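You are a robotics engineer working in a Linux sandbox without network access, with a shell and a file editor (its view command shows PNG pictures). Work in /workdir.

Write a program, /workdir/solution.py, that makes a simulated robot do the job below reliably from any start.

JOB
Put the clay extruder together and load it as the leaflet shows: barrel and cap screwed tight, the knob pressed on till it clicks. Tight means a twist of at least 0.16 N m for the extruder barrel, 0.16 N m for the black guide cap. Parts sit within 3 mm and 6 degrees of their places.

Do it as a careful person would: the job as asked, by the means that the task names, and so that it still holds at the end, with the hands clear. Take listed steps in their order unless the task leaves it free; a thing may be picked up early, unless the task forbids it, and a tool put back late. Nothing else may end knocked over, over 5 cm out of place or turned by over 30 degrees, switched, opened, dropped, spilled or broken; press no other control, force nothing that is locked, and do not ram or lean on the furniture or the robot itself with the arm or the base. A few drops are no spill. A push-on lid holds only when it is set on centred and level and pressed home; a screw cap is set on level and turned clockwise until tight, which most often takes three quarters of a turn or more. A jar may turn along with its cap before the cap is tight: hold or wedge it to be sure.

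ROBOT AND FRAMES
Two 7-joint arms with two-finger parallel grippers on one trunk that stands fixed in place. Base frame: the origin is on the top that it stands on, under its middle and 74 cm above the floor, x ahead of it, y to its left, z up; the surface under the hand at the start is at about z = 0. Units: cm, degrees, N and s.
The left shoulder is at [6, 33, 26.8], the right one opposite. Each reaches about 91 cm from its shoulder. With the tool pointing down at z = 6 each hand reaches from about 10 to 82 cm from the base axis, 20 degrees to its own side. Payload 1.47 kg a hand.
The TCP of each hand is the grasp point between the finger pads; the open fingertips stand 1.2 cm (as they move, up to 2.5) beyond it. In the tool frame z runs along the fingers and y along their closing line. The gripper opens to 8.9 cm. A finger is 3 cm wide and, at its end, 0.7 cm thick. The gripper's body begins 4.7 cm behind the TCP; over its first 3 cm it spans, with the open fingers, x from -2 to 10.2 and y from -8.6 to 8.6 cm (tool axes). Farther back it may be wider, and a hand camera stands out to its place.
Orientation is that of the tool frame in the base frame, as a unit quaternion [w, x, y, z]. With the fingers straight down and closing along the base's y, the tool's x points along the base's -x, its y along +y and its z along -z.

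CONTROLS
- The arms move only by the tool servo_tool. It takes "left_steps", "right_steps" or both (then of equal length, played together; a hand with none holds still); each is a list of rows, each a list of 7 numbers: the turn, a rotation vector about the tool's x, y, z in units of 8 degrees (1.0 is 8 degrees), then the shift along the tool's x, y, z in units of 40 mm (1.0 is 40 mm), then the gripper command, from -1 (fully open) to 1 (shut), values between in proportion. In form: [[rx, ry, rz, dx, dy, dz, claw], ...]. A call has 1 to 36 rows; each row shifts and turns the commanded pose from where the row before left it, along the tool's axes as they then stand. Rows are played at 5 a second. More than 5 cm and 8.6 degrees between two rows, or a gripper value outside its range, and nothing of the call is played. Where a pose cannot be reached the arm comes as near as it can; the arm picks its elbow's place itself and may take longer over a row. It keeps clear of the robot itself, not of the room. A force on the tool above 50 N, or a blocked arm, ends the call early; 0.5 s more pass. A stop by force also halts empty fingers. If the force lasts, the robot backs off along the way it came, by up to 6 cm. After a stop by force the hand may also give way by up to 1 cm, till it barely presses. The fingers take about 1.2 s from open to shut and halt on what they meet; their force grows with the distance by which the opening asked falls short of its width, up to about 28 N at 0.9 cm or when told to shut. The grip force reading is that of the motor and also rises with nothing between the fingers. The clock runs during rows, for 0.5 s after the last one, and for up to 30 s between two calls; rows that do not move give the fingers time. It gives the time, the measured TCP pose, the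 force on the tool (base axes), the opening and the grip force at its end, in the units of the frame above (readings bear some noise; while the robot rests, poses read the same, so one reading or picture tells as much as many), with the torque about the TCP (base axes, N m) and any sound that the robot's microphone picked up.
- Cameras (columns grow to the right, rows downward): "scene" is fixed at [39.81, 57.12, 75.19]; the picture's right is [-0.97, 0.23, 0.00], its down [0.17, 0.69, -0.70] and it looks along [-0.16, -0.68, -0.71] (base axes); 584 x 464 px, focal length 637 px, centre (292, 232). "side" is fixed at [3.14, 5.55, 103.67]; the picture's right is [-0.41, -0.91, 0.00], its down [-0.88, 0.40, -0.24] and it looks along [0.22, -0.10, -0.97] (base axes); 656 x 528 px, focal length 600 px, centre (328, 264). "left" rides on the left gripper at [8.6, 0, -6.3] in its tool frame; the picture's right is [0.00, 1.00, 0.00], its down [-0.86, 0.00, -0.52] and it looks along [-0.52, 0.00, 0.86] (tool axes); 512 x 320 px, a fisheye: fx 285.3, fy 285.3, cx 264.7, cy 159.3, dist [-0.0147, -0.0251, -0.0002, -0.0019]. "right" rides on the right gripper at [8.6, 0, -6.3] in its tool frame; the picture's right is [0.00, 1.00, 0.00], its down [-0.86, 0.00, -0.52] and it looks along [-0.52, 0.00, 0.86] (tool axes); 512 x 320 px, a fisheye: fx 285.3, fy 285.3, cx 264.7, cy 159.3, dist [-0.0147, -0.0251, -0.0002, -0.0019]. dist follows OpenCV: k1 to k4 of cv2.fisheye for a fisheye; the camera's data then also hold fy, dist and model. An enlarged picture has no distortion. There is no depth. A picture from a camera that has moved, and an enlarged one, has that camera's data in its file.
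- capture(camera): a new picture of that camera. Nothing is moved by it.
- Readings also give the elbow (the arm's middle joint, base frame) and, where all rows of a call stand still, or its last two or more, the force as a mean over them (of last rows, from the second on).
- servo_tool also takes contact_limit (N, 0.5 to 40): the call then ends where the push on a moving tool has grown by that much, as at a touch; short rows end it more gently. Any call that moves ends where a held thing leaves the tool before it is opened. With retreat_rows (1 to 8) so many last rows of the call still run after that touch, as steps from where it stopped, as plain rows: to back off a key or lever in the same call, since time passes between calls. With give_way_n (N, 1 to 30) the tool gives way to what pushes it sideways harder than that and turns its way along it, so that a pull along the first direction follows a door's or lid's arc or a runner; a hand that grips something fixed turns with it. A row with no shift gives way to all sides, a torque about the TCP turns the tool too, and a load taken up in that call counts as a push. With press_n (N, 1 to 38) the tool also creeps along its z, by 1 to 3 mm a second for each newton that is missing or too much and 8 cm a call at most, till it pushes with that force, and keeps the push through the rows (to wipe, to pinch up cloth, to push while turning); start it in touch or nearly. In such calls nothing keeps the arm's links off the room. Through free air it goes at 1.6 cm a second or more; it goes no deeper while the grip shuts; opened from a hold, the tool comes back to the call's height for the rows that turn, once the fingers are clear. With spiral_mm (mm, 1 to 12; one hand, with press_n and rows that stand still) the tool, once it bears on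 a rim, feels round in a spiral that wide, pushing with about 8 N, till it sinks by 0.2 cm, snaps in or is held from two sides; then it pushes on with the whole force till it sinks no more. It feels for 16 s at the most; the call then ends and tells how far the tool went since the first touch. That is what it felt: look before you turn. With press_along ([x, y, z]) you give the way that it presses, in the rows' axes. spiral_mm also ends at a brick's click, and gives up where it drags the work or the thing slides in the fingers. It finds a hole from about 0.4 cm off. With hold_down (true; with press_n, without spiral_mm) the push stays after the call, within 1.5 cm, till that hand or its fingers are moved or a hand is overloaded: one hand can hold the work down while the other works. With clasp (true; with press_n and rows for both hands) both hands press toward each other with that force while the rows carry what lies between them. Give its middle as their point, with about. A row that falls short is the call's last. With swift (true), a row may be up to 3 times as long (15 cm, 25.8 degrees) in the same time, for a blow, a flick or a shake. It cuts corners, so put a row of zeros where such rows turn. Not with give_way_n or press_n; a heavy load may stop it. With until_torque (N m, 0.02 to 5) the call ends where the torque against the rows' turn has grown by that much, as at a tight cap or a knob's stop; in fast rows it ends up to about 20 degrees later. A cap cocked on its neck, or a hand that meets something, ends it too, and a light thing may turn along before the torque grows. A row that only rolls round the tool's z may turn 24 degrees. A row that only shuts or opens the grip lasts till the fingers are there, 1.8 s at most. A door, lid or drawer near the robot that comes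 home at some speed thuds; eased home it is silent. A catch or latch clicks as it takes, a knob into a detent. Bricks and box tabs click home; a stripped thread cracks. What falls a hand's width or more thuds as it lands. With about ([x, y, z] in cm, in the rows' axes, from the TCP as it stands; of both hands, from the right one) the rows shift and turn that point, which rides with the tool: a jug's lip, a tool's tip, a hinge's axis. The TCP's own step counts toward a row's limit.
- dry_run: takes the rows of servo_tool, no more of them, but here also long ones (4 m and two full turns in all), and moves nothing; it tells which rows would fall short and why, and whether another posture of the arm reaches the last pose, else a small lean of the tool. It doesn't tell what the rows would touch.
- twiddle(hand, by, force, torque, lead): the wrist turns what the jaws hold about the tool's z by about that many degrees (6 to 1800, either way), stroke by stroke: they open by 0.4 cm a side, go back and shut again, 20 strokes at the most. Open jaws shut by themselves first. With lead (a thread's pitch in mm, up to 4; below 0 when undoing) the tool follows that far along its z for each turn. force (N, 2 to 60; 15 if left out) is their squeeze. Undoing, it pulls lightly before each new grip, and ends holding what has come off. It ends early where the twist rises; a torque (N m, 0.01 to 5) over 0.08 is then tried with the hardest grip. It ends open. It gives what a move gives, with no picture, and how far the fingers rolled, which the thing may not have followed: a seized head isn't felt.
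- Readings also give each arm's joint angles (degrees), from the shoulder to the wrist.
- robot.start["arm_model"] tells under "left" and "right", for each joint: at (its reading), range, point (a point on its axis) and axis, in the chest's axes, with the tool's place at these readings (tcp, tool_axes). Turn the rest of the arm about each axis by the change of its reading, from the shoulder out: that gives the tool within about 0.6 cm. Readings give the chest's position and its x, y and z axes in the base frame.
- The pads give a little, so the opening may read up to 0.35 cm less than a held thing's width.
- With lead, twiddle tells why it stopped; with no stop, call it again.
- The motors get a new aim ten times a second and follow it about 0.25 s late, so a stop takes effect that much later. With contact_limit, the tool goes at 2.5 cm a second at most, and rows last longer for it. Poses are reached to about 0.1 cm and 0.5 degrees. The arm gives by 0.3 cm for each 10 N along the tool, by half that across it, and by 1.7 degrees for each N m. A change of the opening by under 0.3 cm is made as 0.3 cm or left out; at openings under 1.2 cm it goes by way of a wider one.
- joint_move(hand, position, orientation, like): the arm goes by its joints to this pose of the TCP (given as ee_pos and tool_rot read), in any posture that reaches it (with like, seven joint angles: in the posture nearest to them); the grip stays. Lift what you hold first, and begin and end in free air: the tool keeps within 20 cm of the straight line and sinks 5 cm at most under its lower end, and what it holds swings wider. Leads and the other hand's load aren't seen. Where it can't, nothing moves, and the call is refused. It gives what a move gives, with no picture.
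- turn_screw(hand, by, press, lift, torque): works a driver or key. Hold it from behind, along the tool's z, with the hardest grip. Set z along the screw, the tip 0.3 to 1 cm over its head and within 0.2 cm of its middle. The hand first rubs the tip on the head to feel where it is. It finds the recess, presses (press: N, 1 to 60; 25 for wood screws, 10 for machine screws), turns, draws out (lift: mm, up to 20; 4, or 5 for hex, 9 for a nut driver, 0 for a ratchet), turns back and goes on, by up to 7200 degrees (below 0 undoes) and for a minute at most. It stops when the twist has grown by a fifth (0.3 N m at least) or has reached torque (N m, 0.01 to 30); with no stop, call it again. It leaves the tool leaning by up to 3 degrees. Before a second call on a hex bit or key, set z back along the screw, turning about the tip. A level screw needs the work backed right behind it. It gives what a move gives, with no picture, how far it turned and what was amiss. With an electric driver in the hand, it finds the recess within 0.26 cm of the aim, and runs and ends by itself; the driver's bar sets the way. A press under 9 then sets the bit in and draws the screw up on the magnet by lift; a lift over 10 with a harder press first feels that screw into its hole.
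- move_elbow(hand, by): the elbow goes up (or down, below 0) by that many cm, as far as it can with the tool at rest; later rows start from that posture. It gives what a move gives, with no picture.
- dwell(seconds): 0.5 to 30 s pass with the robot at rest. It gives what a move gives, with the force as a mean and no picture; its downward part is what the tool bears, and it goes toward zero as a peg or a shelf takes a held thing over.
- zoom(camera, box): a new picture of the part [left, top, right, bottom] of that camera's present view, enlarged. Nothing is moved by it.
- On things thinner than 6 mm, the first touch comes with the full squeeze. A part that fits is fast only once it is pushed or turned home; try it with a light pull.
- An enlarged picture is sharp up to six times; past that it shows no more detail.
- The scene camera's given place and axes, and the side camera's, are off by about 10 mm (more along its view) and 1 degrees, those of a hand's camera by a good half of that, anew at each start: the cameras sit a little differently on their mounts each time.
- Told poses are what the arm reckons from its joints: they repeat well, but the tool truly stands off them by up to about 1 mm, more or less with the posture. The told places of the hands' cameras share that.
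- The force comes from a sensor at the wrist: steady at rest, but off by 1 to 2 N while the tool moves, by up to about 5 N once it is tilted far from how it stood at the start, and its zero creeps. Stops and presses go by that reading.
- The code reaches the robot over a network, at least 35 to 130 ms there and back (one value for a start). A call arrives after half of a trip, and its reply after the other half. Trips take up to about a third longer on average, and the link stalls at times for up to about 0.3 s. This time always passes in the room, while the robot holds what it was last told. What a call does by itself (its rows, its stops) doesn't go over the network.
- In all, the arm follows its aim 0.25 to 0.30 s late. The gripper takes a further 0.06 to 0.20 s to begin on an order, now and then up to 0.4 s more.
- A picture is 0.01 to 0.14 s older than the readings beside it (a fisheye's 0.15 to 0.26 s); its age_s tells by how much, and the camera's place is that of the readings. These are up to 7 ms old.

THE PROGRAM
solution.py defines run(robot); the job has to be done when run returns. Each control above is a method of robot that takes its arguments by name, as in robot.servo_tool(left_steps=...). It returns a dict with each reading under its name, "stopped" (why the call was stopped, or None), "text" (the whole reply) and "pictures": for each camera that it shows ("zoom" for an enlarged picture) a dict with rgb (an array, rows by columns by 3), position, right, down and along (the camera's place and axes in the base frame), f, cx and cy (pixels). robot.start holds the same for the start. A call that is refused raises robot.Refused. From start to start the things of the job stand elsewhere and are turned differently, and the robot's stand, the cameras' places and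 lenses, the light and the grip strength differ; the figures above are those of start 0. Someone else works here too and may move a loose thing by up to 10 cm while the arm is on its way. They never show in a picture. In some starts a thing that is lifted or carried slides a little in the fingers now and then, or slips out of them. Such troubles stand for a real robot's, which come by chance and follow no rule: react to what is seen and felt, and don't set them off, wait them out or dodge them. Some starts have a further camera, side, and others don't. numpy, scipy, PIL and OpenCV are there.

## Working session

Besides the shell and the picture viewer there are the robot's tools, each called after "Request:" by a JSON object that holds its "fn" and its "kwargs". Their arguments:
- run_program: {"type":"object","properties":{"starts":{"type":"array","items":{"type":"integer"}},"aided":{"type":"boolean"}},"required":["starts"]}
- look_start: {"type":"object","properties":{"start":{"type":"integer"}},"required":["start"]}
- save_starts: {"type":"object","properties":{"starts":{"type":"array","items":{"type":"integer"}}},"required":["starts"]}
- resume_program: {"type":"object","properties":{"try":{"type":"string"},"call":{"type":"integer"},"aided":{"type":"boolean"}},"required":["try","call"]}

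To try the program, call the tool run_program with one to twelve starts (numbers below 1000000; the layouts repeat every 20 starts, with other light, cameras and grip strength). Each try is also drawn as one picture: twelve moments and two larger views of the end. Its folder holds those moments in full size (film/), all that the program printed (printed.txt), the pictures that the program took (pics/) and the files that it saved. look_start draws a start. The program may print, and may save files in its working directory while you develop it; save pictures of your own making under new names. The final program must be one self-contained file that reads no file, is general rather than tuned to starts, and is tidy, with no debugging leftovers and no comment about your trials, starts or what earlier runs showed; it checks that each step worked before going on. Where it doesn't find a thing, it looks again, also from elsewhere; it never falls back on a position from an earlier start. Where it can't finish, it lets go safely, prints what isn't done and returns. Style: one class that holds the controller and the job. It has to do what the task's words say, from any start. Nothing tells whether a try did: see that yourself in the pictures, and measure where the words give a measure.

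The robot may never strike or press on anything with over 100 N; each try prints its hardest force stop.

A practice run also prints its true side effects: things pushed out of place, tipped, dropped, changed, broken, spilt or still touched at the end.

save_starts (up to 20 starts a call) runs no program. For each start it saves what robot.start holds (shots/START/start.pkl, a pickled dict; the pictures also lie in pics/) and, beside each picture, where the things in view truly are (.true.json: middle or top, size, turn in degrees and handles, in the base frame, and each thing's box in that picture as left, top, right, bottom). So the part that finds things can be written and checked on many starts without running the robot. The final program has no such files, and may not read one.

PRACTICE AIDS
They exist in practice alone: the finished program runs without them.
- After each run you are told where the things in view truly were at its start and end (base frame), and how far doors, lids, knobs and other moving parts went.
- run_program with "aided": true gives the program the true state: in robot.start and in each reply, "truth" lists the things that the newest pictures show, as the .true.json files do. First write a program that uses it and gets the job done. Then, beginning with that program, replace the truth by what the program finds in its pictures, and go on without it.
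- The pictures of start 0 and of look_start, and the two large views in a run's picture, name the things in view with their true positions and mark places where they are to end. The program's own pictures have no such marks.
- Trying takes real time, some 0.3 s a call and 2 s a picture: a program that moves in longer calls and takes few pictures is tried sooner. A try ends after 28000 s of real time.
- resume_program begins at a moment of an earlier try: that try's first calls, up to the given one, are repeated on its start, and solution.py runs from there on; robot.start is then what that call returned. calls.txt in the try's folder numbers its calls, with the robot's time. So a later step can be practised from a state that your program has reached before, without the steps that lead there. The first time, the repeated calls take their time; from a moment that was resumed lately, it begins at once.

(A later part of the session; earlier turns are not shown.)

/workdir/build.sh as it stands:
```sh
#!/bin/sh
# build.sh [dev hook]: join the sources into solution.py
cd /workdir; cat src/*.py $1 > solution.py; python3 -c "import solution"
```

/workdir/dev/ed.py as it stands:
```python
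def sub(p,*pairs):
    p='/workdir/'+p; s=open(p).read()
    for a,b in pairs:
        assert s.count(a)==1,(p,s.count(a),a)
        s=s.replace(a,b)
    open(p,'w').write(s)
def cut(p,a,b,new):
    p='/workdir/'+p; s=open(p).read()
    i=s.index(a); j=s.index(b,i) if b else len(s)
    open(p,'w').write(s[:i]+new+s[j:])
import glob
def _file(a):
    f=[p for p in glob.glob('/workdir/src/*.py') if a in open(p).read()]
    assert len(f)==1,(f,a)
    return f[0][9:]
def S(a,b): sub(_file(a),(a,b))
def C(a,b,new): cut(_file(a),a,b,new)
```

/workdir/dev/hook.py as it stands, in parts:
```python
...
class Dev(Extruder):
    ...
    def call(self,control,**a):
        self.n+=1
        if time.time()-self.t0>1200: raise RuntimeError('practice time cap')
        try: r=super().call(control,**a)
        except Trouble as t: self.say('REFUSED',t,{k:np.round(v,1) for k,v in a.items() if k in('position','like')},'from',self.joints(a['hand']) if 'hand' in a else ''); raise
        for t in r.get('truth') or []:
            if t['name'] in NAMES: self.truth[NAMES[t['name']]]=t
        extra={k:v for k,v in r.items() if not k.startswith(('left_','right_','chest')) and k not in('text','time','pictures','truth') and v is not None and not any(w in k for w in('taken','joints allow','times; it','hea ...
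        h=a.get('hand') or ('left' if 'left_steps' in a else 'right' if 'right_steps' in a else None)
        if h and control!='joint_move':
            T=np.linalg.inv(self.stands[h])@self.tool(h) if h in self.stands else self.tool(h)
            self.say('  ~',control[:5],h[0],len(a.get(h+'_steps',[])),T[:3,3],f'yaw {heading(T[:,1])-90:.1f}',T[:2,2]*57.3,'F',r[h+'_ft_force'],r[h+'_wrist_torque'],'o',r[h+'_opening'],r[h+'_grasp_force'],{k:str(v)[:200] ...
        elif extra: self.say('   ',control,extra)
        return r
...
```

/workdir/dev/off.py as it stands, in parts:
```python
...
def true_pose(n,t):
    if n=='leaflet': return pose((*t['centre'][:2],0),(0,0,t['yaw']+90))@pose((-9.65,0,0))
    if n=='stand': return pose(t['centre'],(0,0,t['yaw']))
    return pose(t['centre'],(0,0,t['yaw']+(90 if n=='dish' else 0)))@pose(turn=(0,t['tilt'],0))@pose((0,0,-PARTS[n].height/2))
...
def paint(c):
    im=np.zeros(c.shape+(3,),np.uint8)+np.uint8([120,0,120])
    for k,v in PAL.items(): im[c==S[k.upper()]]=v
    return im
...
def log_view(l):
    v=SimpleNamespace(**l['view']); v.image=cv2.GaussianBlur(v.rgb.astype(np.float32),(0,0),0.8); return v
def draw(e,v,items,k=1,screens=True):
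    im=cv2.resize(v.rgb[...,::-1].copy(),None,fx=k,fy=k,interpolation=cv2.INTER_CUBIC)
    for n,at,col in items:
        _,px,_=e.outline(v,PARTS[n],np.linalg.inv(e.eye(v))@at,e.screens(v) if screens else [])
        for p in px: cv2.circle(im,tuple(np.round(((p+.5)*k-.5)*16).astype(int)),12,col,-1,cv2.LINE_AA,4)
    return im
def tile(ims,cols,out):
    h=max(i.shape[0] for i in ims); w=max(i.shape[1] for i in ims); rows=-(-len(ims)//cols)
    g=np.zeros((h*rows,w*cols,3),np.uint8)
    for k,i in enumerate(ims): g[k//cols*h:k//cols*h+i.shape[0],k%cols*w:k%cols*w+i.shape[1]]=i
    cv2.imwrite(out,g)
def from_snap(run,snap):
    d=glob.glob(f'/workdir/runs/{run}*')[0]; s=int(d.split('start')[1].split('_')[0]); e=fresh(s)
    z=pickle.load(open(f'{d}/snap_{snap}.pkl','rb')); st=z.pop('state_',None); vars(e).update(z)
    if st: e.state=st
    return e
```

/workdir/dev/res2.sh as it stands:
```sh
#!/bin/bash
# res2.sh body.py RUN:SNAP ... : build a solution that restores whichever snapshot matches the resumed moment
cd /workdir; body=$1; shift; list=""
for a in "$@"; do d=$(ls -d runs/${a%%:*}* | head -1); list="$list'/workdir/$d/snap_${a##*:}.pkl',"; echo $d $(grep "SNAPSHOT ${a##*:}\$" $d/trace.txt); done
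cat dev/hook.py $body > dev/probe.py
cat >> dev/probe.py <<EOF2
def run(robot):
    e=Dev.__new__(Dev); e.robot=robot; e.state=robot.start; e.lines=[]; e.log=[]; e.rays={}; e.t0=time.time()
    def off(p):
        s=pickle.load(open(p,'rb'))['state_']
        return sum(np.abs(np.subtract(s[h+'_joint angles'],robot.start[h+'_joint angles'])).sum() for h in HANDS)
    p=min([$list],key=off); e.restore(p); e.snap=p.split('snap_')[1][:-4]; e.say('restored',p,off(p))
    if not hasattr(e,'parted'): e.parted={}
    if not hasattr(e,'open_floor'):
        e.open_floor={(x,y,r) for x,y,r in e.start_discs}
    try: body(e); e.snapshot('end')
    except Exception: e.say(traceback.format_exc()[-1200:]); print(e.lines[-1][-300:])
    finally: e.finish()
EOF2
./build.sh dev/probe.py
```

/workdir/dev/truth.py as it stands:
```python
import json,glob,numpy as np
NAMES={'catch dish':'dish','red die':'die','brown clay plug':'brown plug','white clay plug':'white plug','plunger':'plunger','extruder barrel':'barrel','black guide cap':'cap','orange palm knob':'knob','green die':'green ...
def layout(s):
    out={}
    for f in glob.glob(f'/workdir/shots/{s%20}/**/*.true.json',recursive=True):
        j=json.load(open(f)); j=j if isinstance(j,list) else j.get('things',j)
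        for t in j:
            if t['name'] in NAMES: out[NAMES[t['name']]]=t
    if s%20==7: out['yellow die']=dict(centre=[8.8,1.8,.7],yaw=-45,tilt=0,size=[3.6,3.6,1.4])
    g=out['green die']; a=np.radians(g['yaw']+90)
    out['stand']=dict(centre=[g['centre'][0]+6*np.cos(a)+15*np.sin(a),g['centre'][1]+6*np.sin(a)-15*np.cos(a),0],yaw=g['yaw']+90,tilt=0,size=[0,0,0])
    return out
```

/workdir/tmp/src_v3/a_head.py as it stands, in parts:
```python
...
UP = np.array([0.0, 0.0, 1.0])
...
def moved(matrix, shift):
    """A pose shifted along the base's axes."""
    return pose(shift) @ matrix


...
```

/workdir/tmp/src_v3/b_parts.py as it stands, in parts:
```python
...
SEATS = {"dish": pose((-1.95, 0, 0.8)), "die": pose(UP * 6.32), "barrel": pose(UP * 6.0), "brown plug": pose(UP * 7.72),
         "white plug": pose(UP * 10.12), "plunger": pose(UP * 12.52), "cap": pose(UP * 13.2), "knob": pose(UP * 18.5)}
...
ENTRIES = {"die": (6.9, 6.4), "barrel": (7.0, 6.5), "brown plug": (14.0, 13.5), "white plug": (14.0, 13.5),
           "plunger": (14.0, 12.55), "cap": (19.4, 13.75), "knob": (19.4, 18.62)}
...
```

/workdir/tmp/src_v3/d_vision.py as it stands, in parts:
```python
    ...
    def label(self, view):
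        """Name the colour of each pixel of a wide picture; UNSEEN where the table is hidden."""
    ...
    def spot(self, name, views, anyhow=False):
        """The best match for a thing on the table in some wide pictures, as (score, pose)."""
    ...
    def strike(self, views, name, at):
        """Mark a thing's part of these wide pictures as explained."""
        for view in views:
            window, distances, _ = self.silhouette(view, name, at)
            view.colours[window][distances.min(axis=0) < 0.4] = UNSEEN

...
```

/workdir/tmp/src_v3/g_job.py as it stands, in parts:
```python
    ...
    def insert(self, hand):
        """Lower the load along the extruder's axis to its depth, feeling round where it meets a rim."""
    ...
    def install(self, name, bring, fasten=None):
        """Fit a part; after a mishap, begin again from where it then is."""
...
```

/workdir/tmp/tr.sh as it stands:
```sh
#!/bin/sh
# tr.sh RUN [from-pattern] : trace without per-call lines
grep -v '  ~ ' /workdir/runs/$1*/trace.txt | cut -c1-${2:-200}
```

```bash
cd /workdir && grep -E '^\[(14[6-9]|15[0-7]) ' runs/045_start76/trace.txt | cut -c1-330; sed -n 145,160p runs/045_start76/calls.txt | cut -c1-200; ls runs/045_start76/pics | tail -50 | head -30
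```

```text
[147 251s] feel dish q 0.52 0.52 open 5.01 d [-0.03  0.    0.15] [ 0.   1.4 -0. ] mid [-3.68 -0.01  2.1 ] err [ 0.1  -0.03  0.05] true z 10.0 tilt 3 yaw -90.0 vs 0
[148 255s]   ~ servo l 16 [-6.88 -6.62  4.68] yaw 0.1 [0.34 0.11] F [0.3, -0.2, 0.0] [0.03, 0.04, -0.01] o 5.01 27.1  miss [-0.04 -0.03 -0.11]
[149 256s]   ~ servo l 2 [-6.87 -6.62  4.7 ] yaw 0.1 [0.34 0.11] F [0.4, -0.3, 0.0] [0.03, 0.06, -0.01] o 5.01 27.1  miss [ 0.01 -0.01 -0.09]
[150 256s] feel dish q 0.62 0.62 open 5.01 d [ 0.01 -0.    0.01] [-0.   0.1  0. ] mid [-3.67 -0.02  2.11] err [0.09 0.   0.01] true z 2.6 tilt 1 yaw -90.0 vs 0
[151 260s]   ~ servo l 15 [-6.71 -1.32  5.11] yaw -0.0 [ 0.57 -0.23] F [0.5, -1.3, 0.9] [-0.05, 0.06, -0.02] o 1.6 0.7 {'stopped': "stopped in row 14 (left hand): the force on the tool changed by as much as was asked; the commanded pose now lies on the row's line, as far along as the tool got"}
[151 260s] TROUBLE the left hand was stopped in row 14 (left hand): the force on the tool changed by as much as was asked; the commanded pose now lies on the row's line, as far along as the tool got
[153 265s]   ~ servo l 3 [-6.73 -1.77  5.22] yaw -0.1 [ 0.92 -1.26] F [0.3, -0.2, 0.4] [0.02, 0.04, -0.02] o 6.83 0.0 
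[154 266s]   ~ servo l 2 [-6.73 -1.77  5.22] yaw -0.1 [ 0.92 -1.26] F [0.1, 0.0, 0.3] [0.0, 0.01, -0.02] o 6.83 0.0  miss [ 0.01  0.01 -0.02]
[155 268s]   ~ servo l 5 [-6.71 -1.24  8.05] yaw -0.1 [ 0.34 -0.34] F [0.1, -0.1, 0.2] [0.01, -0.01, -0.02] o 6.83 0.1  miss [ 0.03  0.47 -0.19]
[156 270s]   ~ servo l 5 [-6.8  -1.23 11.05] yaw -0.1 [ 0.34 -0.34] F [-0.2, 0.0, 0.3] [0.0, -0.04, -0.02] o 6.83 0.1  miss [-0.09 -0.01  0.  ]
[157 270s] inspect dish q 0.40 err [-0.01 -2.47 -0.26] true z 1.9 tilt 5 yaw -91.0 vs -0
145 249.9 s joint_move
146 250.9 s dwell
147 251.0 s zoom
148 255.3 s servo_tool
149 256.3 s servo_tool
150 256.4 s zoom
151 260.1 s servo_tool
152 262.6 s dwell
153 265.1 s servo_tool
154 266.1 s servo_tool
155 268.1 s servo_tool
156 270.1 s servo_tool
157 270.1 s zoom
158 271.7 s joint_move
159 272.9 s servo_tool
160 277.1 s servo_tool
126_left.json
126_left.png
130_left.json
130_left.png
132_zoom.json
132_zoom.png
146_left.json
146_left.png
149_left.json
149_left.png
153_left.json
153_left.png
156_left.json
156_left.png
160_left.json
160_left.png
162_zoom.json
162_zoom.png
168_zoom.json
168_zoom.png
173_zoom.json
173_zoom.png
177_zoom.json
177_zoom.png
185_zoom.json
185_zoom.png
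189_zoom.json
189_zoom.png
196_zoom.json
196_zoom.png
```

```bash
cd /workdir && cat > tmp/e2.py <<'E'
import sys; sys.path.insert(0,'dev')
from ed import *
S('''        if name in self.parted:
            at = moved(self.parted[name], UP * (SEATS[name]''','''        if name in self.parted and name in ENTRIES:
            at = moved(self.parted[name], UP * (SEATS[name]''')
E
python3 tmp/e2.py && sed -i 's/self.t0>1200/self.t0>1900/' dev/hook.py && cat > tmp/b.py <<'E'
def body(e):
    if e.snap.startswith('dish'): e.install('dish',e.bring_dish,e.slide_dish)
    elif e.snap.startswith('die'): e.install('die',e.insert)
    elif e.snap.startswith('white'): e.install('white plug',e.insert)
    elif e.snap.startswith('knob'): e.install('knob',e.insert,e.click_knob)
E
dev/res2.sh tmp/b.py 045_start76:dish3_held 045_start71:die 045_start74:white_plug3 045_start78:knob3; grep -c . runs/045_start74/calls.txt; grep -h REFUSED runs/045_start7[1468]/trace.txt | wc -l; for s in 71 74 76 78; do tail -1 runs/045_start$s/calls.txt; tail -1 runs/045_start$s/trace.txt; done
```

```text
runs/045_start76 [142 243s] SNAPSHOT dish3_held
runs/045_start71 [113 194s] SNAPSHOT die
runs/045_start74 [268 549s] SNAPSHOT white_plug3
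runs/045_start78 [391 919s] SNAPSHOT knob3
320
0
194 430.8 s joint_move
[194 431s] real 713s
320 684.6 s joint_move
[320 685s] real 752s
242 423.3 s joint_move
[242 423s] real 504s
406 959.3 s joint_move
[406 959s] real 918s
```

Request:
{"fn": "resume_program", "kwargs": {"try": "045_start76", "call": 142, "aided": true}}

```text
start 76: the program ran to its end; ended at 599 s after 197 calls; force stops 3, the hardest at 63 N; side effects: none; picture: runs/048_start76/film.png
truly, at the start (base frame, cm): catch dish middle [46.4, 40.5, 0.9], turned 164.0 degrees; red die middle [10.3, 24.4, 0.7], turned -19.0 degrees; brown clay plug middle [39.9, 20.9, 1.2], turned 81.0 degrees; white clay plug middle [30.1, -11.0, 1.2], turned -76.0 degrees; plunger middle [44.4, -24.9, 3.4], turned 102.0 degrees; extruder barrel middle [34.5, 32.2, 2.5], turned -94.0 degrees; black guide cap middle [20.9, -32.0, 0.8], turned -10.0 degrees; orange palm knob middle [21.5, -12.6, 1.1], turned -131.0 degrees; green die middle [26.5, 21.0, 0.7], turned -90.0 degrees; yellow die middle [27.5, 35.0, 0.7], turned -90.0 degrees; clay extruder leaflet middle [58.4, 3.4, 13.3], turned -96.0 degrees
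truly, at the end (base frame, cm): catch dish middle [30.6, 6.0, 1.7], turned -90.0 degrees; red die middle [10.3, 24.4, 0.7], turned -19.0 degrees; brown clay plug middle [39.9, 20.9, 1.2], turned 81.0 degrees; white clay plug middle [30.1, -11.0, 1.2], turned -76.0 degrees; plunger middle [44.4, -24.9, 3.4], turned 102.0 degrees; extruder barrel middle [34.5, 32.2, 2.5], turned -94.0 degrees; black guide cap middle [20.9, -32.0, 0.8], turned -10.0 degrees; orange palm knob middle [21.5, -12.6, 1.1], turned -131.0 degrees; green die middle [26.5, 21.0, 0.7], turned -90.0 degrees; clay extruder leaflet middle [58.4, 3.4, 13.3], turned -96.0 degrees; yellow die middle [27.5, 35.0, 0.7], turned -90.0 degrees
Once more: the left hand was stopped in row 13 (left hand): the force on the tool changed by as much as was asked; the commanded pose now lies on the row's line, as far along as the tool got.
Once more: the left hand was stopped in row 5 (left hand): the force on the tool changed by as much as was asked; the commanded pose now lies on the row's line, as far along as the tool got.
Once more: the dish is not under the hand.
Once more: the dish is not under the hand.
Once more: the dish is not under the hand.
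Once more: the dish is not under the hand.
                   ~~~~~~~~~^^^^^^^^^^^^^^^^^^^^^^^^^^^^^^^^^^
  File "solution.py", line 1624, in install
    self.search(name)
    ~~~~~~~~~~~^^^^^^
  File "solution.py", line 1208, in search
    raise Trouble(f"the {name} is nowhere to be seen")
<run_path>.Trouble: the dish is nowhere to be seen
```

Request:
{"fn": "resume_program", "kwargs": {"try": "045_start71", "call": 113, "aided": true}}

```text
start 71: the program ran to its end; ended at 270 s after 38 calls; force stops 0; side effects: none; picture: runs/049_start71/film.png
truly, at the start (base frame, cm): catch dish middle [41.2, 38.4, 0.9], turned 35.0 degrees; red die middle [11.4, 25.3, 0.7], turned 122.0 degrees; brown clay plug middle [49.9, 1.7, 1.2], turned 107.0 degrees; white clay plug middle [41.0, -14.5, 1.2], turned -91.0 degrees; plunger middle [23.0, -3.2, 3.4], turned 16.0 degrees; extruder barrel middle [43.3, 18.6, 2.5], turned 3.0 degrees; black guide cap middle [23.2, -11.6, 0.8], turned 30.0 degrees; orange palm knob middle [31.5, -29.8, 1.1], turned -78.0 degrees; green die middle [26.5, 21.0, 0.7], turned -90.0 degrees; yellow die middle [27.5, 35.0, 0.7], turned -90.0 degrees; clay extruder leaflet middle [63.3, 0.8, 13.3], turned -90.0 degrees
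truly, at the end (base frame, cm): catch dish middle [30.6, 6.1, 1.7], turned -90.0 degrees; red die middle [32.6, 5.9, 7.0], turned 90.0 degrees; brown clay plug middle [49.9, 1.7, 1.2], turned 107.0 degrees; white clay plug middle [41.0, -14.5, 1.2], turned -91.0 degrees; plunger middle [23.0, -3.2, 3.4], turned 16.0 degrees; extruder barrel middle [43.3, 18.6, 2.5], turned 3.0 degrees; black guide cap middle [23.2, -11.6, 0.8], turned 30.0 degrees; orange palm knob middle [31.5, -29.8, 1.1], turned -78.0 degrees; green die middle [26.5, 21.0, 0.7], turned -90.0 degrees; clay extruder leaflet middle [63.3, 0.8, 13.3], turned -90.0 degrees; yellow die middle [27.5, 35.0, 0.7], turned -90.0 degrees
```

Request:
{"fn": "resume_program", "kwargs": {"try": "045_start74", "call": 268, "aided": true}}

```text
start 74: the program ran to its end; ended at 662 s after 58 calls; force stops 0; side effects: none; picture: runs/050_start74/film.png
truly, at the start (base frame, cm): catch dish middle [36.9, 30.7, 0.9], turned -100.0 degrees; red die middle [17.3, -3.1, 0.7], turned -68.0 degrees; brown clay plug middle [23.2, 12.5, 1.2], turned -89.0 degrees; white clay plug middle [40.9, -41.9, 1.2], turned 179.0 degrees; plunger middle [17.1, -10.9, 3.4], turned 79.0 degrees; extruder barrel middle [20.2, -19.5, 2.5], turned -60.0 degrees; black guide cap middle [30.9, -33.9, 0.8], turned 114.0 degrees; orange palm knob middle [44.4, -33.9, 1.1], turned 55.0 degrees; clay extruder leaflet middle [54.5, -6.5, 13.3], turned -102.0 degrees; yellow die middle [27.5, 20.0, 0.7], turned -90.0 degrees; green die middle [26.5, 6.0, 0.7], turned -90.0 degrees
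truly, at the end (base frame, cm): catch dish middle [30.6, -8.9, 1.7], turned -90.0 degrees; red die middle [32.6, -9.0, 7.0], turned -90.0 degrees; brown clay plug middle [32.5, -8.9, 8.9], turned -88.0 degrees; white clay plug middle [32.5, -9.0, 11.3], turned -63.0 degrees; plunger middle [17.1, -10.9, 3.4], turned 79.0 degrees; extruder barrel middle [32.5, -9.0, 10.0], turned 29.0 degrees; black guide cap middle [30.9, -33.9, 0.8], turned 114.0 degrees; orange palm knob middle [44.4, -33.9, 1.1], turned 55.0 degrees; clay extruder leaflet middle [54.5, -6.5, 13.3], turned -102.0 degrees; green die middle [26.5, 6.0, 0.7], turned -90.0 degrees; yellow die middle [27.5, 20.0, 0.7], turned -90.0 degrees
Once more: the white plug has slipped out.
```

Request:
{"fn": "resume_program", "kwargs": {"try": "045_start78", "call": 391, "aided": true}}

```text
start 78: the program ran to its end; ended at 1035 s after 58 calls; force stops 0; side effects: none; picture: runs/051_start78/film.png
truly, at the start (base frame, cm): catch dish middle [28.2, 29.2, 0.9], turned 171.0 degrees; red die middle [10.1, 0.8, 0.7], turned 24.0 degrees; brown clay plug middle [36.2, -7.2, 1.2], turned -170.0 degrees; white clay plug middle [35.2, 4.5, 1.2], turned 119.0 degrees; plunger middle [14.8, -23.6, 3.4], turned -48.0 degrees; extruder barrel middle [26.9, -6.1, 2.5], turned 5.0 degrees; black guide cap middle [15.3, -11.0, 0.8], turned 174.0 degrees; orange palm knob middle [31.3, -15.1, 1.1], turned 141.0 degrees; clay extruder leaflet middle [51.7, -2.0, 13.3], turned -95.0 degrees; stoneware crock middle [57.0, -43.0, 5.0], turned -90.0 degrees; green die middle [16.5, 21.0, 0.7], turned -90.0 degrees; yellow die middle [17.5, 35.0, 0.7], turned -90.0 degrees
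truly, at the end (base frame, cm): catch dish middle [20.5, 6.1, 1.7], turned 91.0 degrees; red die middle [22.5, 6.0, 7.0], turned 0.0 degrees; brown clay plug middle [22.4, 6.0, 8.9], turned -171.0 degrees; white clay plug middle [22.4, 6.1, 11.3], turned 160.0 degrees; plunger middle [22.5, 6.0, 15.9], turned -58.0 degrees; extruder barrel middle [22.5, 6.0, 10.0], turned -30.0 degrees; black guide cap middle [22.5, 6.0, 14.0], turned -178.0 degrees; orange palm knob middle [22.5, 6.0, 19.6], turned -83.0 degrees; green die middle [16.5, 21.0, 0.7], turned -90.0 degrees; clay extruder leaflet middle [51.7, -2.0, 13.3], turned -95.0 degrees; yellow die middle [17.5, 35.0, 0.7], turned -90.0 degrees
```

```bash
cd /workdir && cut -c1-260 runs/048_start76/trace.txt | head -60; cat tmp/t10.out
```

```text
[142 243s] restored /workdir/runs/045_start76/snap_dish3_held.pkl 0.10000000000000009
[142 243s] SNAPSHOT dish4
[142 243s] SNAPSHOT dish4_held
[147 251s] feel dish q 0.50 0.50 open 5.01 d [-0.03 -0.    0.16] [-0.   1.3 -0. ] mid [-3.68 -0.01  2.1 ] err [0.08 0.03 0.02] true z 10.0 tilt 3 yaw -90.0 vs 0
[148 256s]   ~ servo l 16 [-6.78 -6.59  4.77] yaw 0.2 [ 0.12 -0.23] F [0.2, -0.1, 0.3] [0.0, 0.02, -0.01] o 5.01 27.0  miss [ 0.06 -0.   -0.02]
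[149 258s]   ~ servo l 2 [-6.78 -6.59  4.77] yaw 0.2 [ 0.12 -0.23] F [0.3, 0.0, 0.1] [-0.01, 0.03, -0.01] o 5.01 27.0  miss [ 0.    0.   -0.02]
[150 258s] feel dish q 0.65 0.65 open 5.01 d [ 0.   -0.    0.01] [-0.   0.1  0. ] mid [-3.68 -0.02  2.11] err [ 0.07 -0.07 -0.03] true z 2.7 tilt 2 yaw -90.0 vs 0
[151 261s]   ~ servo l 15 [-6.8  -1.37  4.77] yaw 0.2 [ 0.34 -0.34] F [0.2, -1.2, 0.3] [-0.06, 0.02, -0.04] o 1.85 1.7 {'stopped': "stopped in row 13 (left hand): the force on the tool changed by as much as was asked; the commanded pose now lies on the row's l
[151 261s] TROUBLE the left hand was stopped in row 13 (left hand): the force on the tool changed by as much as was asked; the commanded pose now lies on the row's line, as far along as the tool got
[153 267s]   ~ servo l 3 [-6.66 -1.99  4.97] yaw -0.2 [ 0.68 -1.26] F [0.1, 0.2, 0.1] [-0.03, 0.0, -0.02] o 6.83 0.1 
[154 268s]   ~ servo l 2 [-6.66 -1.99  4.97] yaw -0.2 [ 0.68 -1.26] F [0.1, 0.2, 0.2] [-0.03, 0.01, -0.02] o 6.83 0.1  miss [-0.01 -0.07 -0.06]
[155 270s]   ~ servo l 5 [-6.77 -1.32  7.71] yaw 0.2 [ 0.57 -0.23] F [0.1, -0.2, 0.0] [0.02, 0.0, -0.01] o 6.83 0.0  miss [-0.12  0.54 -0.32]
[156 272s]   ~ servo l 5 [-6.67 -1.31 10.73] yaw 0.2 [ 0.57 -0.23] F [0.3, -0.1, 0.1] [0.01, 0.04, -0.02] o 6.83 0.0  miss [ 0.1  -0.    0.02]
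[168 287s] pinned dish [29.52  4.04  1.19] views 3 q 0.47 tilt 6 err [-2.83  0.12  0.09] true z 1.9 tilt 5 yaw -91.0 vs 179
[170 300s]   ~ servo l 3 [-9.64 -0.88 14.99] yaw -1.5 [0.31 6.06] F [0.2, 0.1, 0.4] [-0.03, 0.02, -0.01] o 6.83 0.1 
[171 304s]   ~ servo l 4 [-9.64 -0.04  6.95] yaw -1.5 [0.31 6.06] F [0.6, -0.1, 0.7] [0.0, 0.08, 0.0] o 6.83 0.1  miss [-0.04  0.    0.04]
[172 304s] inspect dish q 0.30 err [-2.24  0.02  0.08] true z 1.9 tilt 5 yaw -91.0 vs 179
[173 305s]   ~ servo l 2 [-9.03 -0.07  6.45] yaw -1.5 [0.19 5.95] F [0.1, -0.1, 0.7] [0.0, 0.0, -0.01] o 6.83 0.1  miss [-0.02  0.02  0.04]
[174 307s]   ~ servo l 8 [-9.02  0.13  4.02] yaw -1.5 [0.31 6.06] F [0.0, 0.0, 0.7] [-0.01, -0.01, -0.01] o 6.83 0.0  miss [-0.02 -0.04  0.03]
[175 309s]   ~ servo l 3 [-9.03  0.14  4.02] yaw -1.5 [0.31 6.06] F [-0.1, 0.1, 1.1] [-0.02, -0.01, -0.01] o 5.01 27.0 
[176 310s]   ~ servo l 3 [-9.06  0.39  4.69] yaw 0.1 [1.03 0.  ] F [0.5, -0.2, -0.1] [0.02, 0.08, -0.02] o 5.01 27.1  miss [ 0.    0.03 -0.01]
[177 310s] feel dish q 0.31 0.31 open 5.01 d [-0.02  0.02  0.04] [ 0.  -2.1 -0.1] mid [-3.65  0.02  2.09] err [-2.21 -0.05 -0.04] true z 2.7 tilt 1 yaw -89.0 vs 0
[178 312s]   ~ servo l 2 [-8.99 -0.01  4.82] yaw 0.1 [-1.15  0.11] F [0.0, -0.2, 0.0] [0.04, 0.02, 0.0] o 5.01 27.4  miss [ 0.02  0.01 -0.05]
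[179 312s] feel dish q 0.45 0.45 open 5.01 d [-0. -0.  0.] [-0.  0. -0.] mid [-3.65  0.02  2.09] err [-2.22 -0.05  0.05] true z 2.6 tilt 2 yaw -89.0 vs 0
[180 314s]   ~ servo l 7 [-7.72 -0.01  4.71] yaw 0.1 [-1.15  0.11] F [-0.4, -0.2, -0.1] [0.04, 0.0, -0.02] o 5.01 27.6 {'stopped': "stopped in row 5 (left hand): the force on the tool changed by as much as was asked; the commanded pose now lies on the row's li
[180 314s] TROUBLE the left hand was stopped in row 5 (left hand): the force on the tool changed by as much as was asked; the commanded pose now lies on the row's line, as far along as the tool got
[182 320s]   ~ servo l 27 [-7.71 -0.06  3.86] yaw 0.1 [-1.03  0.11] F [0.1, 0.1, 0.8] [0.02, -0.02, -0.01] o 5.01 27.3 {'stopped': "stopped in row 13 (left hand): the force on the tool changed by as much as was asked; the commanded pose now lies on the row's l
[183 321s]   ~ servo l 16 [-7.71 -0.07  3.86] yaw 0.1 [-1.03  0.11] F [0.1, -0.2, 0.6] [0.03, -0.03, -0.01] o 5.01 26.9 {'stopped': "stopped in row 3 (left hand): the force on the tool changed by as much as was asked; the commanded pose now lies on the row's l
[183 321s] sink left [ 0.02 -0.06  1.15] foot [-4.1  -0.03  0.8 ] F [0.1, -0.2, 0.6] [0.03, -0.03, -0.01]
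[184 322s]   ~ servo l 3 [-7.71 -0.07  3.86] yaw 0.1 [-1.03  0.11] F [0.1, -0.1, 0.2] [0.01, -0.01, -0.01] o 6.83 0.0 
[185 323s]   ~ servo l 2 [-7.71 -0.07  3.86] yaw 0.1 [-1.03  0.11] F [0.3, 0.0, 0.0] [0.0, 0.03, -0.01] o 6.83 0.1  miss [ 0.02 -0.06  0.  ]
[186 325s]   ~ servo l 5 [-7.74 -0.05  6.86] yaw 0.1 [-1.03  0.11] F [0.2, -0.2, 0.2] [0.02, 0.02, -0.02] o 6.83 0.1  miss [-0.01 -0.03  0.  ]
[187 327s]   ~ servo l 5 [-7.68 -0.01  9.91] yaw 0.1 [-1.03  0.11] F [0.1, -0.1, 0.1] [0.02, 0.01, -0.02] o 6.83 0.0  miss [0.05 0.01 0.05]
[188 329s]   ~ servo l 5 [-7.64 -0.06 12.89] yaw 0.1 [-1.03  0.11] F [0.3, -0.3, 0.2] [0.05, 0.01, -0.02] o 6.83 0.0  miss [ 0.09 -0.03  0.03]
[200 344s] pinned dish [28.36  5.99  0.68] views 3 q 0.38 tilt 1 err [-3.41  0.06  0.06] true z 1.7 tilt 0 yaw -90.0 vs 180
[202 357s]   ~ servo l 3 [-8.86 -0.24 14.74] yaw -0.2 [0.12 1.03] F [0.3, 0.0, 0.5] [0.01, 0.04, -0.02] o 6.83 0.1 
[203 361s]   ~ servo l 4 [-8.92 -0.03  6.1 ] yaw -0.2 [0.12 1.15] F [0.2, -0.1, 0.2] [0.01, 0.02, -0.01] o 6.83 0.0  miss [-0.05  0.01  0.  ]
[204 361s] inspect dish q 0.54 err [-1.79  0.03  0.07] true z 1.7 tilt 0 yaw -90.0 vs -179
[204 361s] TROUBLE the dish is not under the hand
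[206 366s]   ~ servo l 5 [-8.93 -0.13  9.12] yaw -0.2 [0.12 1.03] F [0.0, 0.0, 0.3] [0.0, 0.0, -0.01] o 6.83 0.1  miss [-0.02 -0.04  0.  ]
[207 368s]   ~ servo l 5 [-8.87 -0.11 12.17] yaw -0.2 [0.12 1.03] F [0.3, 0.1, 0.2] [-0.02, 0.03, -0.02] o 6.83 0.1  miss [0.04 0.04 0.05]
[219 383s] pinned dish [28.36  5.99  0.68] views 3 q 0.45 tilt 1 err [-3.44  0.02  0.1 ] true z 1.7 tilt 0 yaw -90.0 vs -180
[221 396s]   ~ servo l 3 [-8.92 -0.26 14.76] yaw 0.3 [0.23 1.03] F [0.2, 0.1, 0.7] [-0.03, 0.04, -0.01] o 6.83 0.0 
[222 401s]   ~ servo l 4 [-8.93 -0.1   6.1 ] yaw 0.3 [0.23 1.03] F [0.2, 0.2, 0.4] [-0.04, 0.03, -0.01] o 6.83 0.1  miss [-0.03  0.01 -0.02]
[223 401s] inspect dish q 0.57 err [-1.8   0.02  0.1 ] true z 1.7 tilt 0 yaw -90.0 vs -180
[223 401s] TROUBLE the dish is not under the hand
[225 406s]   ~ servo l 5 [-8.92 -0.16  9.11] yaw 0.3 [0.23 1.03] F [0.3, 0.2, 0.3] [-0.05, 0.03, -0.02] o 6.83 0.1  miss [ 0.01 -0.01  0.  ]
[226 408s]   ~ servo l 5 [-8.91 -0.23 12.11] yaw 0.3 [0.23 1.03] F [0.2, 0.0, 0.6] [-0.01, 0.02, -0.01] o 6.83 0.0  miss [ 0.02 -0.02  0.  ]
[238 422s] pinned dish [28.36  5.99  0.68] views 3 q 0.43 tilt 1 err [-3.37  0.03  0.09] true z 1.7 tilt 0 yaw -90.0 vs -180
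[240 436s]   ~ servo l 3 [-8.78 -0.21 14.8 ] yaw 0.1 [-0.    1.03] F [-0.1, -0.3, 0.3] [0.03, -0.02, -0.01] o 6.83 0.0 
[241 440s]   ~ servo l 4 [-8.81 -0.09  6.08] yaw 0.1 [-0.    1.03] F [0.1, 0.1, 0.6] [-0.01, 0.0, -0.02] o 6.83 0.1  miss [ 0.01 -0.02 -0.01]
[242 440s] inspect dish q 0.61 err [-1.75  0.    0.09] true z 1.7 tilt 0 yaw -90.0 vs -180
[242 440s] TROUBLE the dish is not under the hand
[244 445s]   ~ servo l 5 [-8.8  -0.12  9.13] yaw 0.1 [-0.    1.03] F [0.2, 0.0, 0.1] [-0.01, 0.02, -0.03] o 6.83 0.0  miss [0.01 0.03 0.04]
[245 447s]   ~ servo l 5 [-8.83 -0.16 12.13] yaw 0.2 [-0.    1.03] F [0.0, 0.3, 0.3] [-0.04, -0.01, -0.02] o 6.83 0.1  miss [-0.02  0.05  0.04]
[257 462s] pinned dish [28.36  5.99  0.68] views 3 q 0.44 tilt 1 err [-3.37  0.03  0.06] true z 1.7 tilt 0 yaw -90.0 vs -180
[259 474s]   ~ servo l 3 [-8.83 -0.16 14.73] yaw 0.1 [0.23 0.69] F [0.3, 0.2, 0.6] [-0.04, 0.03, 0.0] o 6.83 0.0 
[260 479s]   ~ servo l 4 [-8.88  0.01  6.01] yaw 0.1 [0.23 0.69] F [0.0, -0.1, 0.8] [0.0, 0.0, -0.01] o 6.83 0.1  miss [-0.05  0.05 -0.03]
[261 479s] inspect dish q 0.51 err [-1.77  0.04  0.06] true z 1.7 tilt 0 yaw -90.0 vs -180
[261 479s] TROUBLE the dish is not under the hand
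113 s5 barrel 180 [ 15.16 -31.83] gap 1.7(8) leaf 29.2 foot 9  0s
252 s16 dish 0 [47.14 16.58] gap 3.7(9) leaf 0.5 foot 44  1s
295 s3 brown plug 90 [ 8.25 24.27] gap 14.4(14) leaf 40.4 foot 9  2s
325 328 time [ 5.13 11.22 21.36]
```

```bash
cd /workdir && sh tmp/tr.sh 050_start74 200 | head -20
```

```text
[268 549s] restored /workdir/runs/045_start74/snap_white_plug3.pkl 0.0
[268 549s] SNAPSHOT white_plug4
[272 556s] hover white plug right cost 6.8 yaw -105 lean (15, 0, 0.5) hold 0 score 0.89 err [-0.05 -0.08  0.01] true z 1.2 tilt 0 yaw -151.0 vs -61
[274 561s] inspect white plug q 0.90 err [-0.02 -0.14  0.01] true z 1.2 tilt 0 yaw -151.0 vs -60
[279 568s] feel white plug q 0.84 0.84 open 3.16 d [-0.02  0.02 -0.  ] [-0.  -0.1 -0. ] mid [0.03 0.02 2.44] err [ 0.02 -0.14 -0.03] true z 12.3 tilt 0 yaw -151.0 vs -60
[285 579s] feel white plug q 0.71 0.71 open 3.16 d [-0.14  0.01  0.65] [-0.  -1.1 -0. ] mid [-0.11  0.02  3.09] err [ 0.11 -0.02  0.04] true z 11.6 tilt 1 yaw -104.0 vs -15
[286 584s] TROUBLE the white plug has slipped out
[307 617s] pinned white plug [37.71 30.21  1.21] views 3 q 0.85 tilt 3 err [-0.   -0.13 -0.02] true z 1.2 tilt 0 yaw -107.0 vs -0
[307 617s] SNAPSHOT white_plug5
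[310 631s] hover white plug left cost 1.8 yaw -45 lean (0, 0, 0) hold 0 score 0.91 err [ 0.01 -0.09  0.01] true z 1.2 tilt 0 yaw -107.0 vs -0
[312 636s] inspect white plug q 0.94 err [ 0.08 -0.11  0.02] true z 1.2 tilt 0 yaw -107.0 vs -1
[317 643s] feel white plug q 0.75 0.75 open 3.16 d [ 0.02  0.04 -0.04] [-0.   1.1  0. ] mid [0.07 0.04 2.38] err [ 0.08 -0.06  0.07] true z 12.2 tilt 0 yaw -107.0 vs -1
[317 643s] SNAPSHOT white_plug5_held
[321 651s] feel white plug q 0.79 0.79 open 3.16 d [ 0.02 -0.    0.05] [0.  1.2 0. ] mid [0.1  0.04 2.43] err [ 0.08 -0.05  0.02] true z 20.2 tilt 0 yaw -63.0 vs 45
[323 659s] sink left [ 0.1  -0.03 -0.02] foot [ 0.09 -0.02 13.09] F [0.1, 0.1, -0.5] [0.0, 0.0, -0.01]
[326 662s] inspect white plug q 0.67 err [-0.09 -0.06 -0.02] true z 11.3 tilt 0 yaw -63.0 vs -0
[326 662s] check white plug [-0.05 -0.02 10.07] [ 0.1 -0.  -0. ]
[326 662s] SNAPSHOT end
[326 662s] real 66s
```

```bash
cd /workdir && ls runs/048_start76 runs/045_start76; grep -n "stopped" runs/048_start76/trace.txt | grep -v "as much as was asked" | cut -c1-400; sed -n 60,200p runs/048_start76/trace.txt | cut -c1-200 | grep -v "~ servo" | head
```

```text
runs/045_start76:
calls.txt
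film
film.png
log.pkl
pics
printed.txt
snap_dish.pkl
snap_dish2.pkl
snap_dish3.pkl
snap_dish3_held.pkl
snap_end.pkl
solution.py
trace.txt

runs/048_start76:
calls.txt
film
film.png
log.pkl
pics
printed.txt
snap_dish4.pkl
snap_dish4_held.pkl
solution.py
trace.txt
64:[293 534s]     joint_move {'stopped': 'stopped (left hand): the force on the tool passed its limit at 62 N (the readings are from after the stop); the commanded pose is now the measured one', 'stops so far': '1, the hardest at 62 N', 'stopped (left hand)': 'the force on the tool passed its limit at 62 N (the readings are from after the stop); the commanded pose is now the measured one'}
66:[295 536s]     joint_move {'stopped': 'stopped (left hand): the force on the tool passed its limit at 50 N (the readings are from after the stop); the commanded pose is now the measured one', 'stops so far': '2, the hardest at 62 N', 'stopped (left hand)': 'the force on the tool passed its limit at 50 N (the readings are from after the stop); the commanded pose is now the measured one'}
67:[296 537s]     joint_move {'stopped': 'stopped (left hand): the force on the tool passed its limit at 63 N (the readings are from after the stop); the commanded pose is now the measured one', 'stops so far': '3, the hardest at 63 N', 'stopped (left hand)': 'the force on the tool passed its limit at 63 N (the readings are from after the stop); the commanded pose is now the measured one'}
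[261 479s] TROUBLE the dish is not under the hand
[276 501s] pinned dish [28.36  5.99  0.68] views 3 q 0.33 tilt 2 err [-3.34  0.05  0.06] true z 1.7 tilt 0 yaw -90.0 vs -180
[293 534s]     joint_move {'stopped': 'stopped (left hand): the force on the tool passed its limit at 62 N (the readings are from after the stop); the commanded pose is now the measured one', 'stops s
[294 535s]     joint_move {'stops so far': '1, the hardest at 62 N'}
[295 536s]     joint_move {'stopped': 'stopped (left hand): the force on the tool passed its limit at 50 N (the readings are from after the stop); the commanded pose is now the measured one', 'stops s
[296 537s]     joint_move {'stopped': 'stopped (left hand): the force on the tool passed its limit at 63 N (the readings are from after the stop); the commanded pose is now the measured one', 'stops s
[296 537s] pinned dish [80.59 27.45  0.9 ] views 0 q 0.00
[297 539s]     joint_move {'stops so far': '3, the hardest at 63 N'}
[298 541s]     joint_move {'stops so far': '3, the hardest at 63 N'}
[299 544s]     joint_move {'stops so far': '3, the hardest at 63 N'}
```

View /workdir/runs/048_start76/film.png

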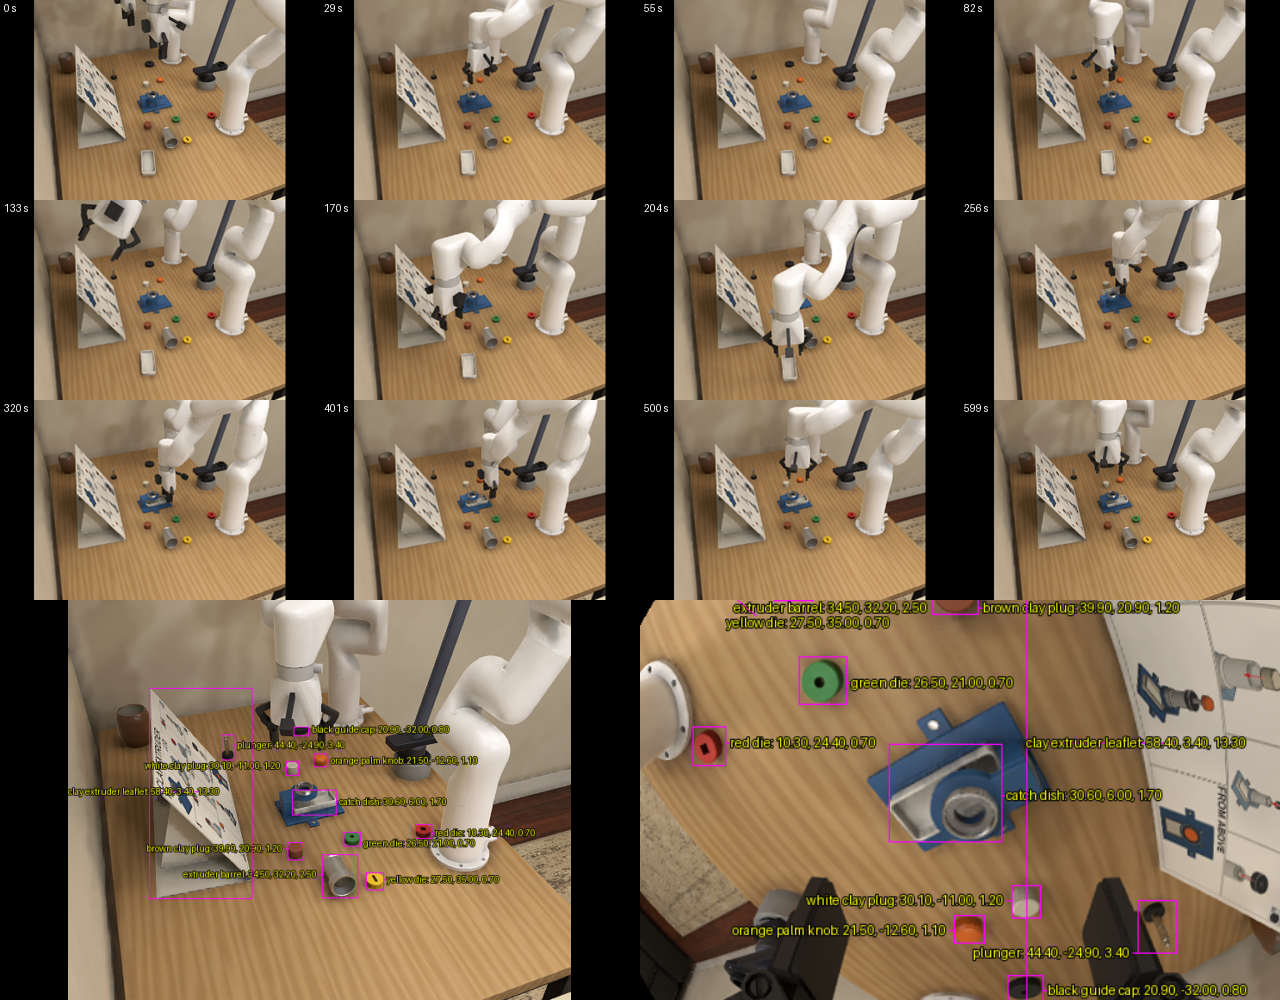

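```bash
cd /workdir && cat > tmp/p9.py <<'E'
import sys; sys.path.insert(0,'dev')
from off import *
L=pickle.load(open('runs/048_start76/log.pkl','rb')); e=from_snap('048_start76','dish4')
P=[l for l in L if l['tag']=='pinned']; ims=[]
for l in P[:6]:
    v=log_view(l); ims.append(draw(e,v,[('dish',l['at'],(0,0,255)),('dish',true_pose('dish',l['truth']['dish']),(0,255,0))],2)[100:540,300:800])
U=[l for l in L if l['tag']=='update']
for l in U[6:]:
    v=log_view(l); e.label(v); e.strike([v],'stand',e.stand); s,at=e.spot('dish',[v],True); print(v.n,s,None if at is None else at[:3,3])
    if s>0.5: ims.append(draw(e,v,[('dish',at,(0,0,255))])); ims.append(paint(v.colours))
tile(ims,3,'tmp/a.png')
E
python3 tmp/p9.py
```

```text
279 0.5524029505539395 [35.06 33.47  0.  ]
282 0.5508014380263327 [34.61 34.99 -0.  ]
285 0.5318812271770099 [35.88 35.15  0.  ]
288 0.5691499854375561 [34.1  34.09  0.  ]
291 0.55480633460467 [80.59 27.45  0.  ]
301 0.5208742245127624 [34.12 34.7  -0.  ]
304 0.5465486267412311 [35.33 33.43  0.  ]
310 0.4301401791953808 [35.46 36.28  0.  ]
313 0.5561884746241721 [34.46 34.52  0.  ]
316 0.5509475358875707 [35.39 34.83  0.  ]
319 0.5306160093070105 [34.22 36.31 -0.  ]
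322 0.0 None
326 0.5514044370506554 [34.11 34.74  0.  ]
329 0.0 None
```

View /workdir/tmp/a.png

```text
read_image /workdir/tmp/a.png failed: ret.returncode=1, ret.stderr=b'convert: the picture is 1536x4400 pixels; each side may be at most 4096\n'
```

```bash
cd /workdir && sed -i 's/if s>0.5: ims/if s>0.5 and v.n in (288,291): ims/' tmp/p9.py && python3 tmp/p9.py >/dev/null && python3 -c "
import cv2; a=cv2.imread('tmp/a.png'); cv2.imwrite('tmp/a.png',cv2.resize(a,None,fx=.75,fy=.75,interpolation=cv2.INTER_AREA))"
```

```text
(no output)
```

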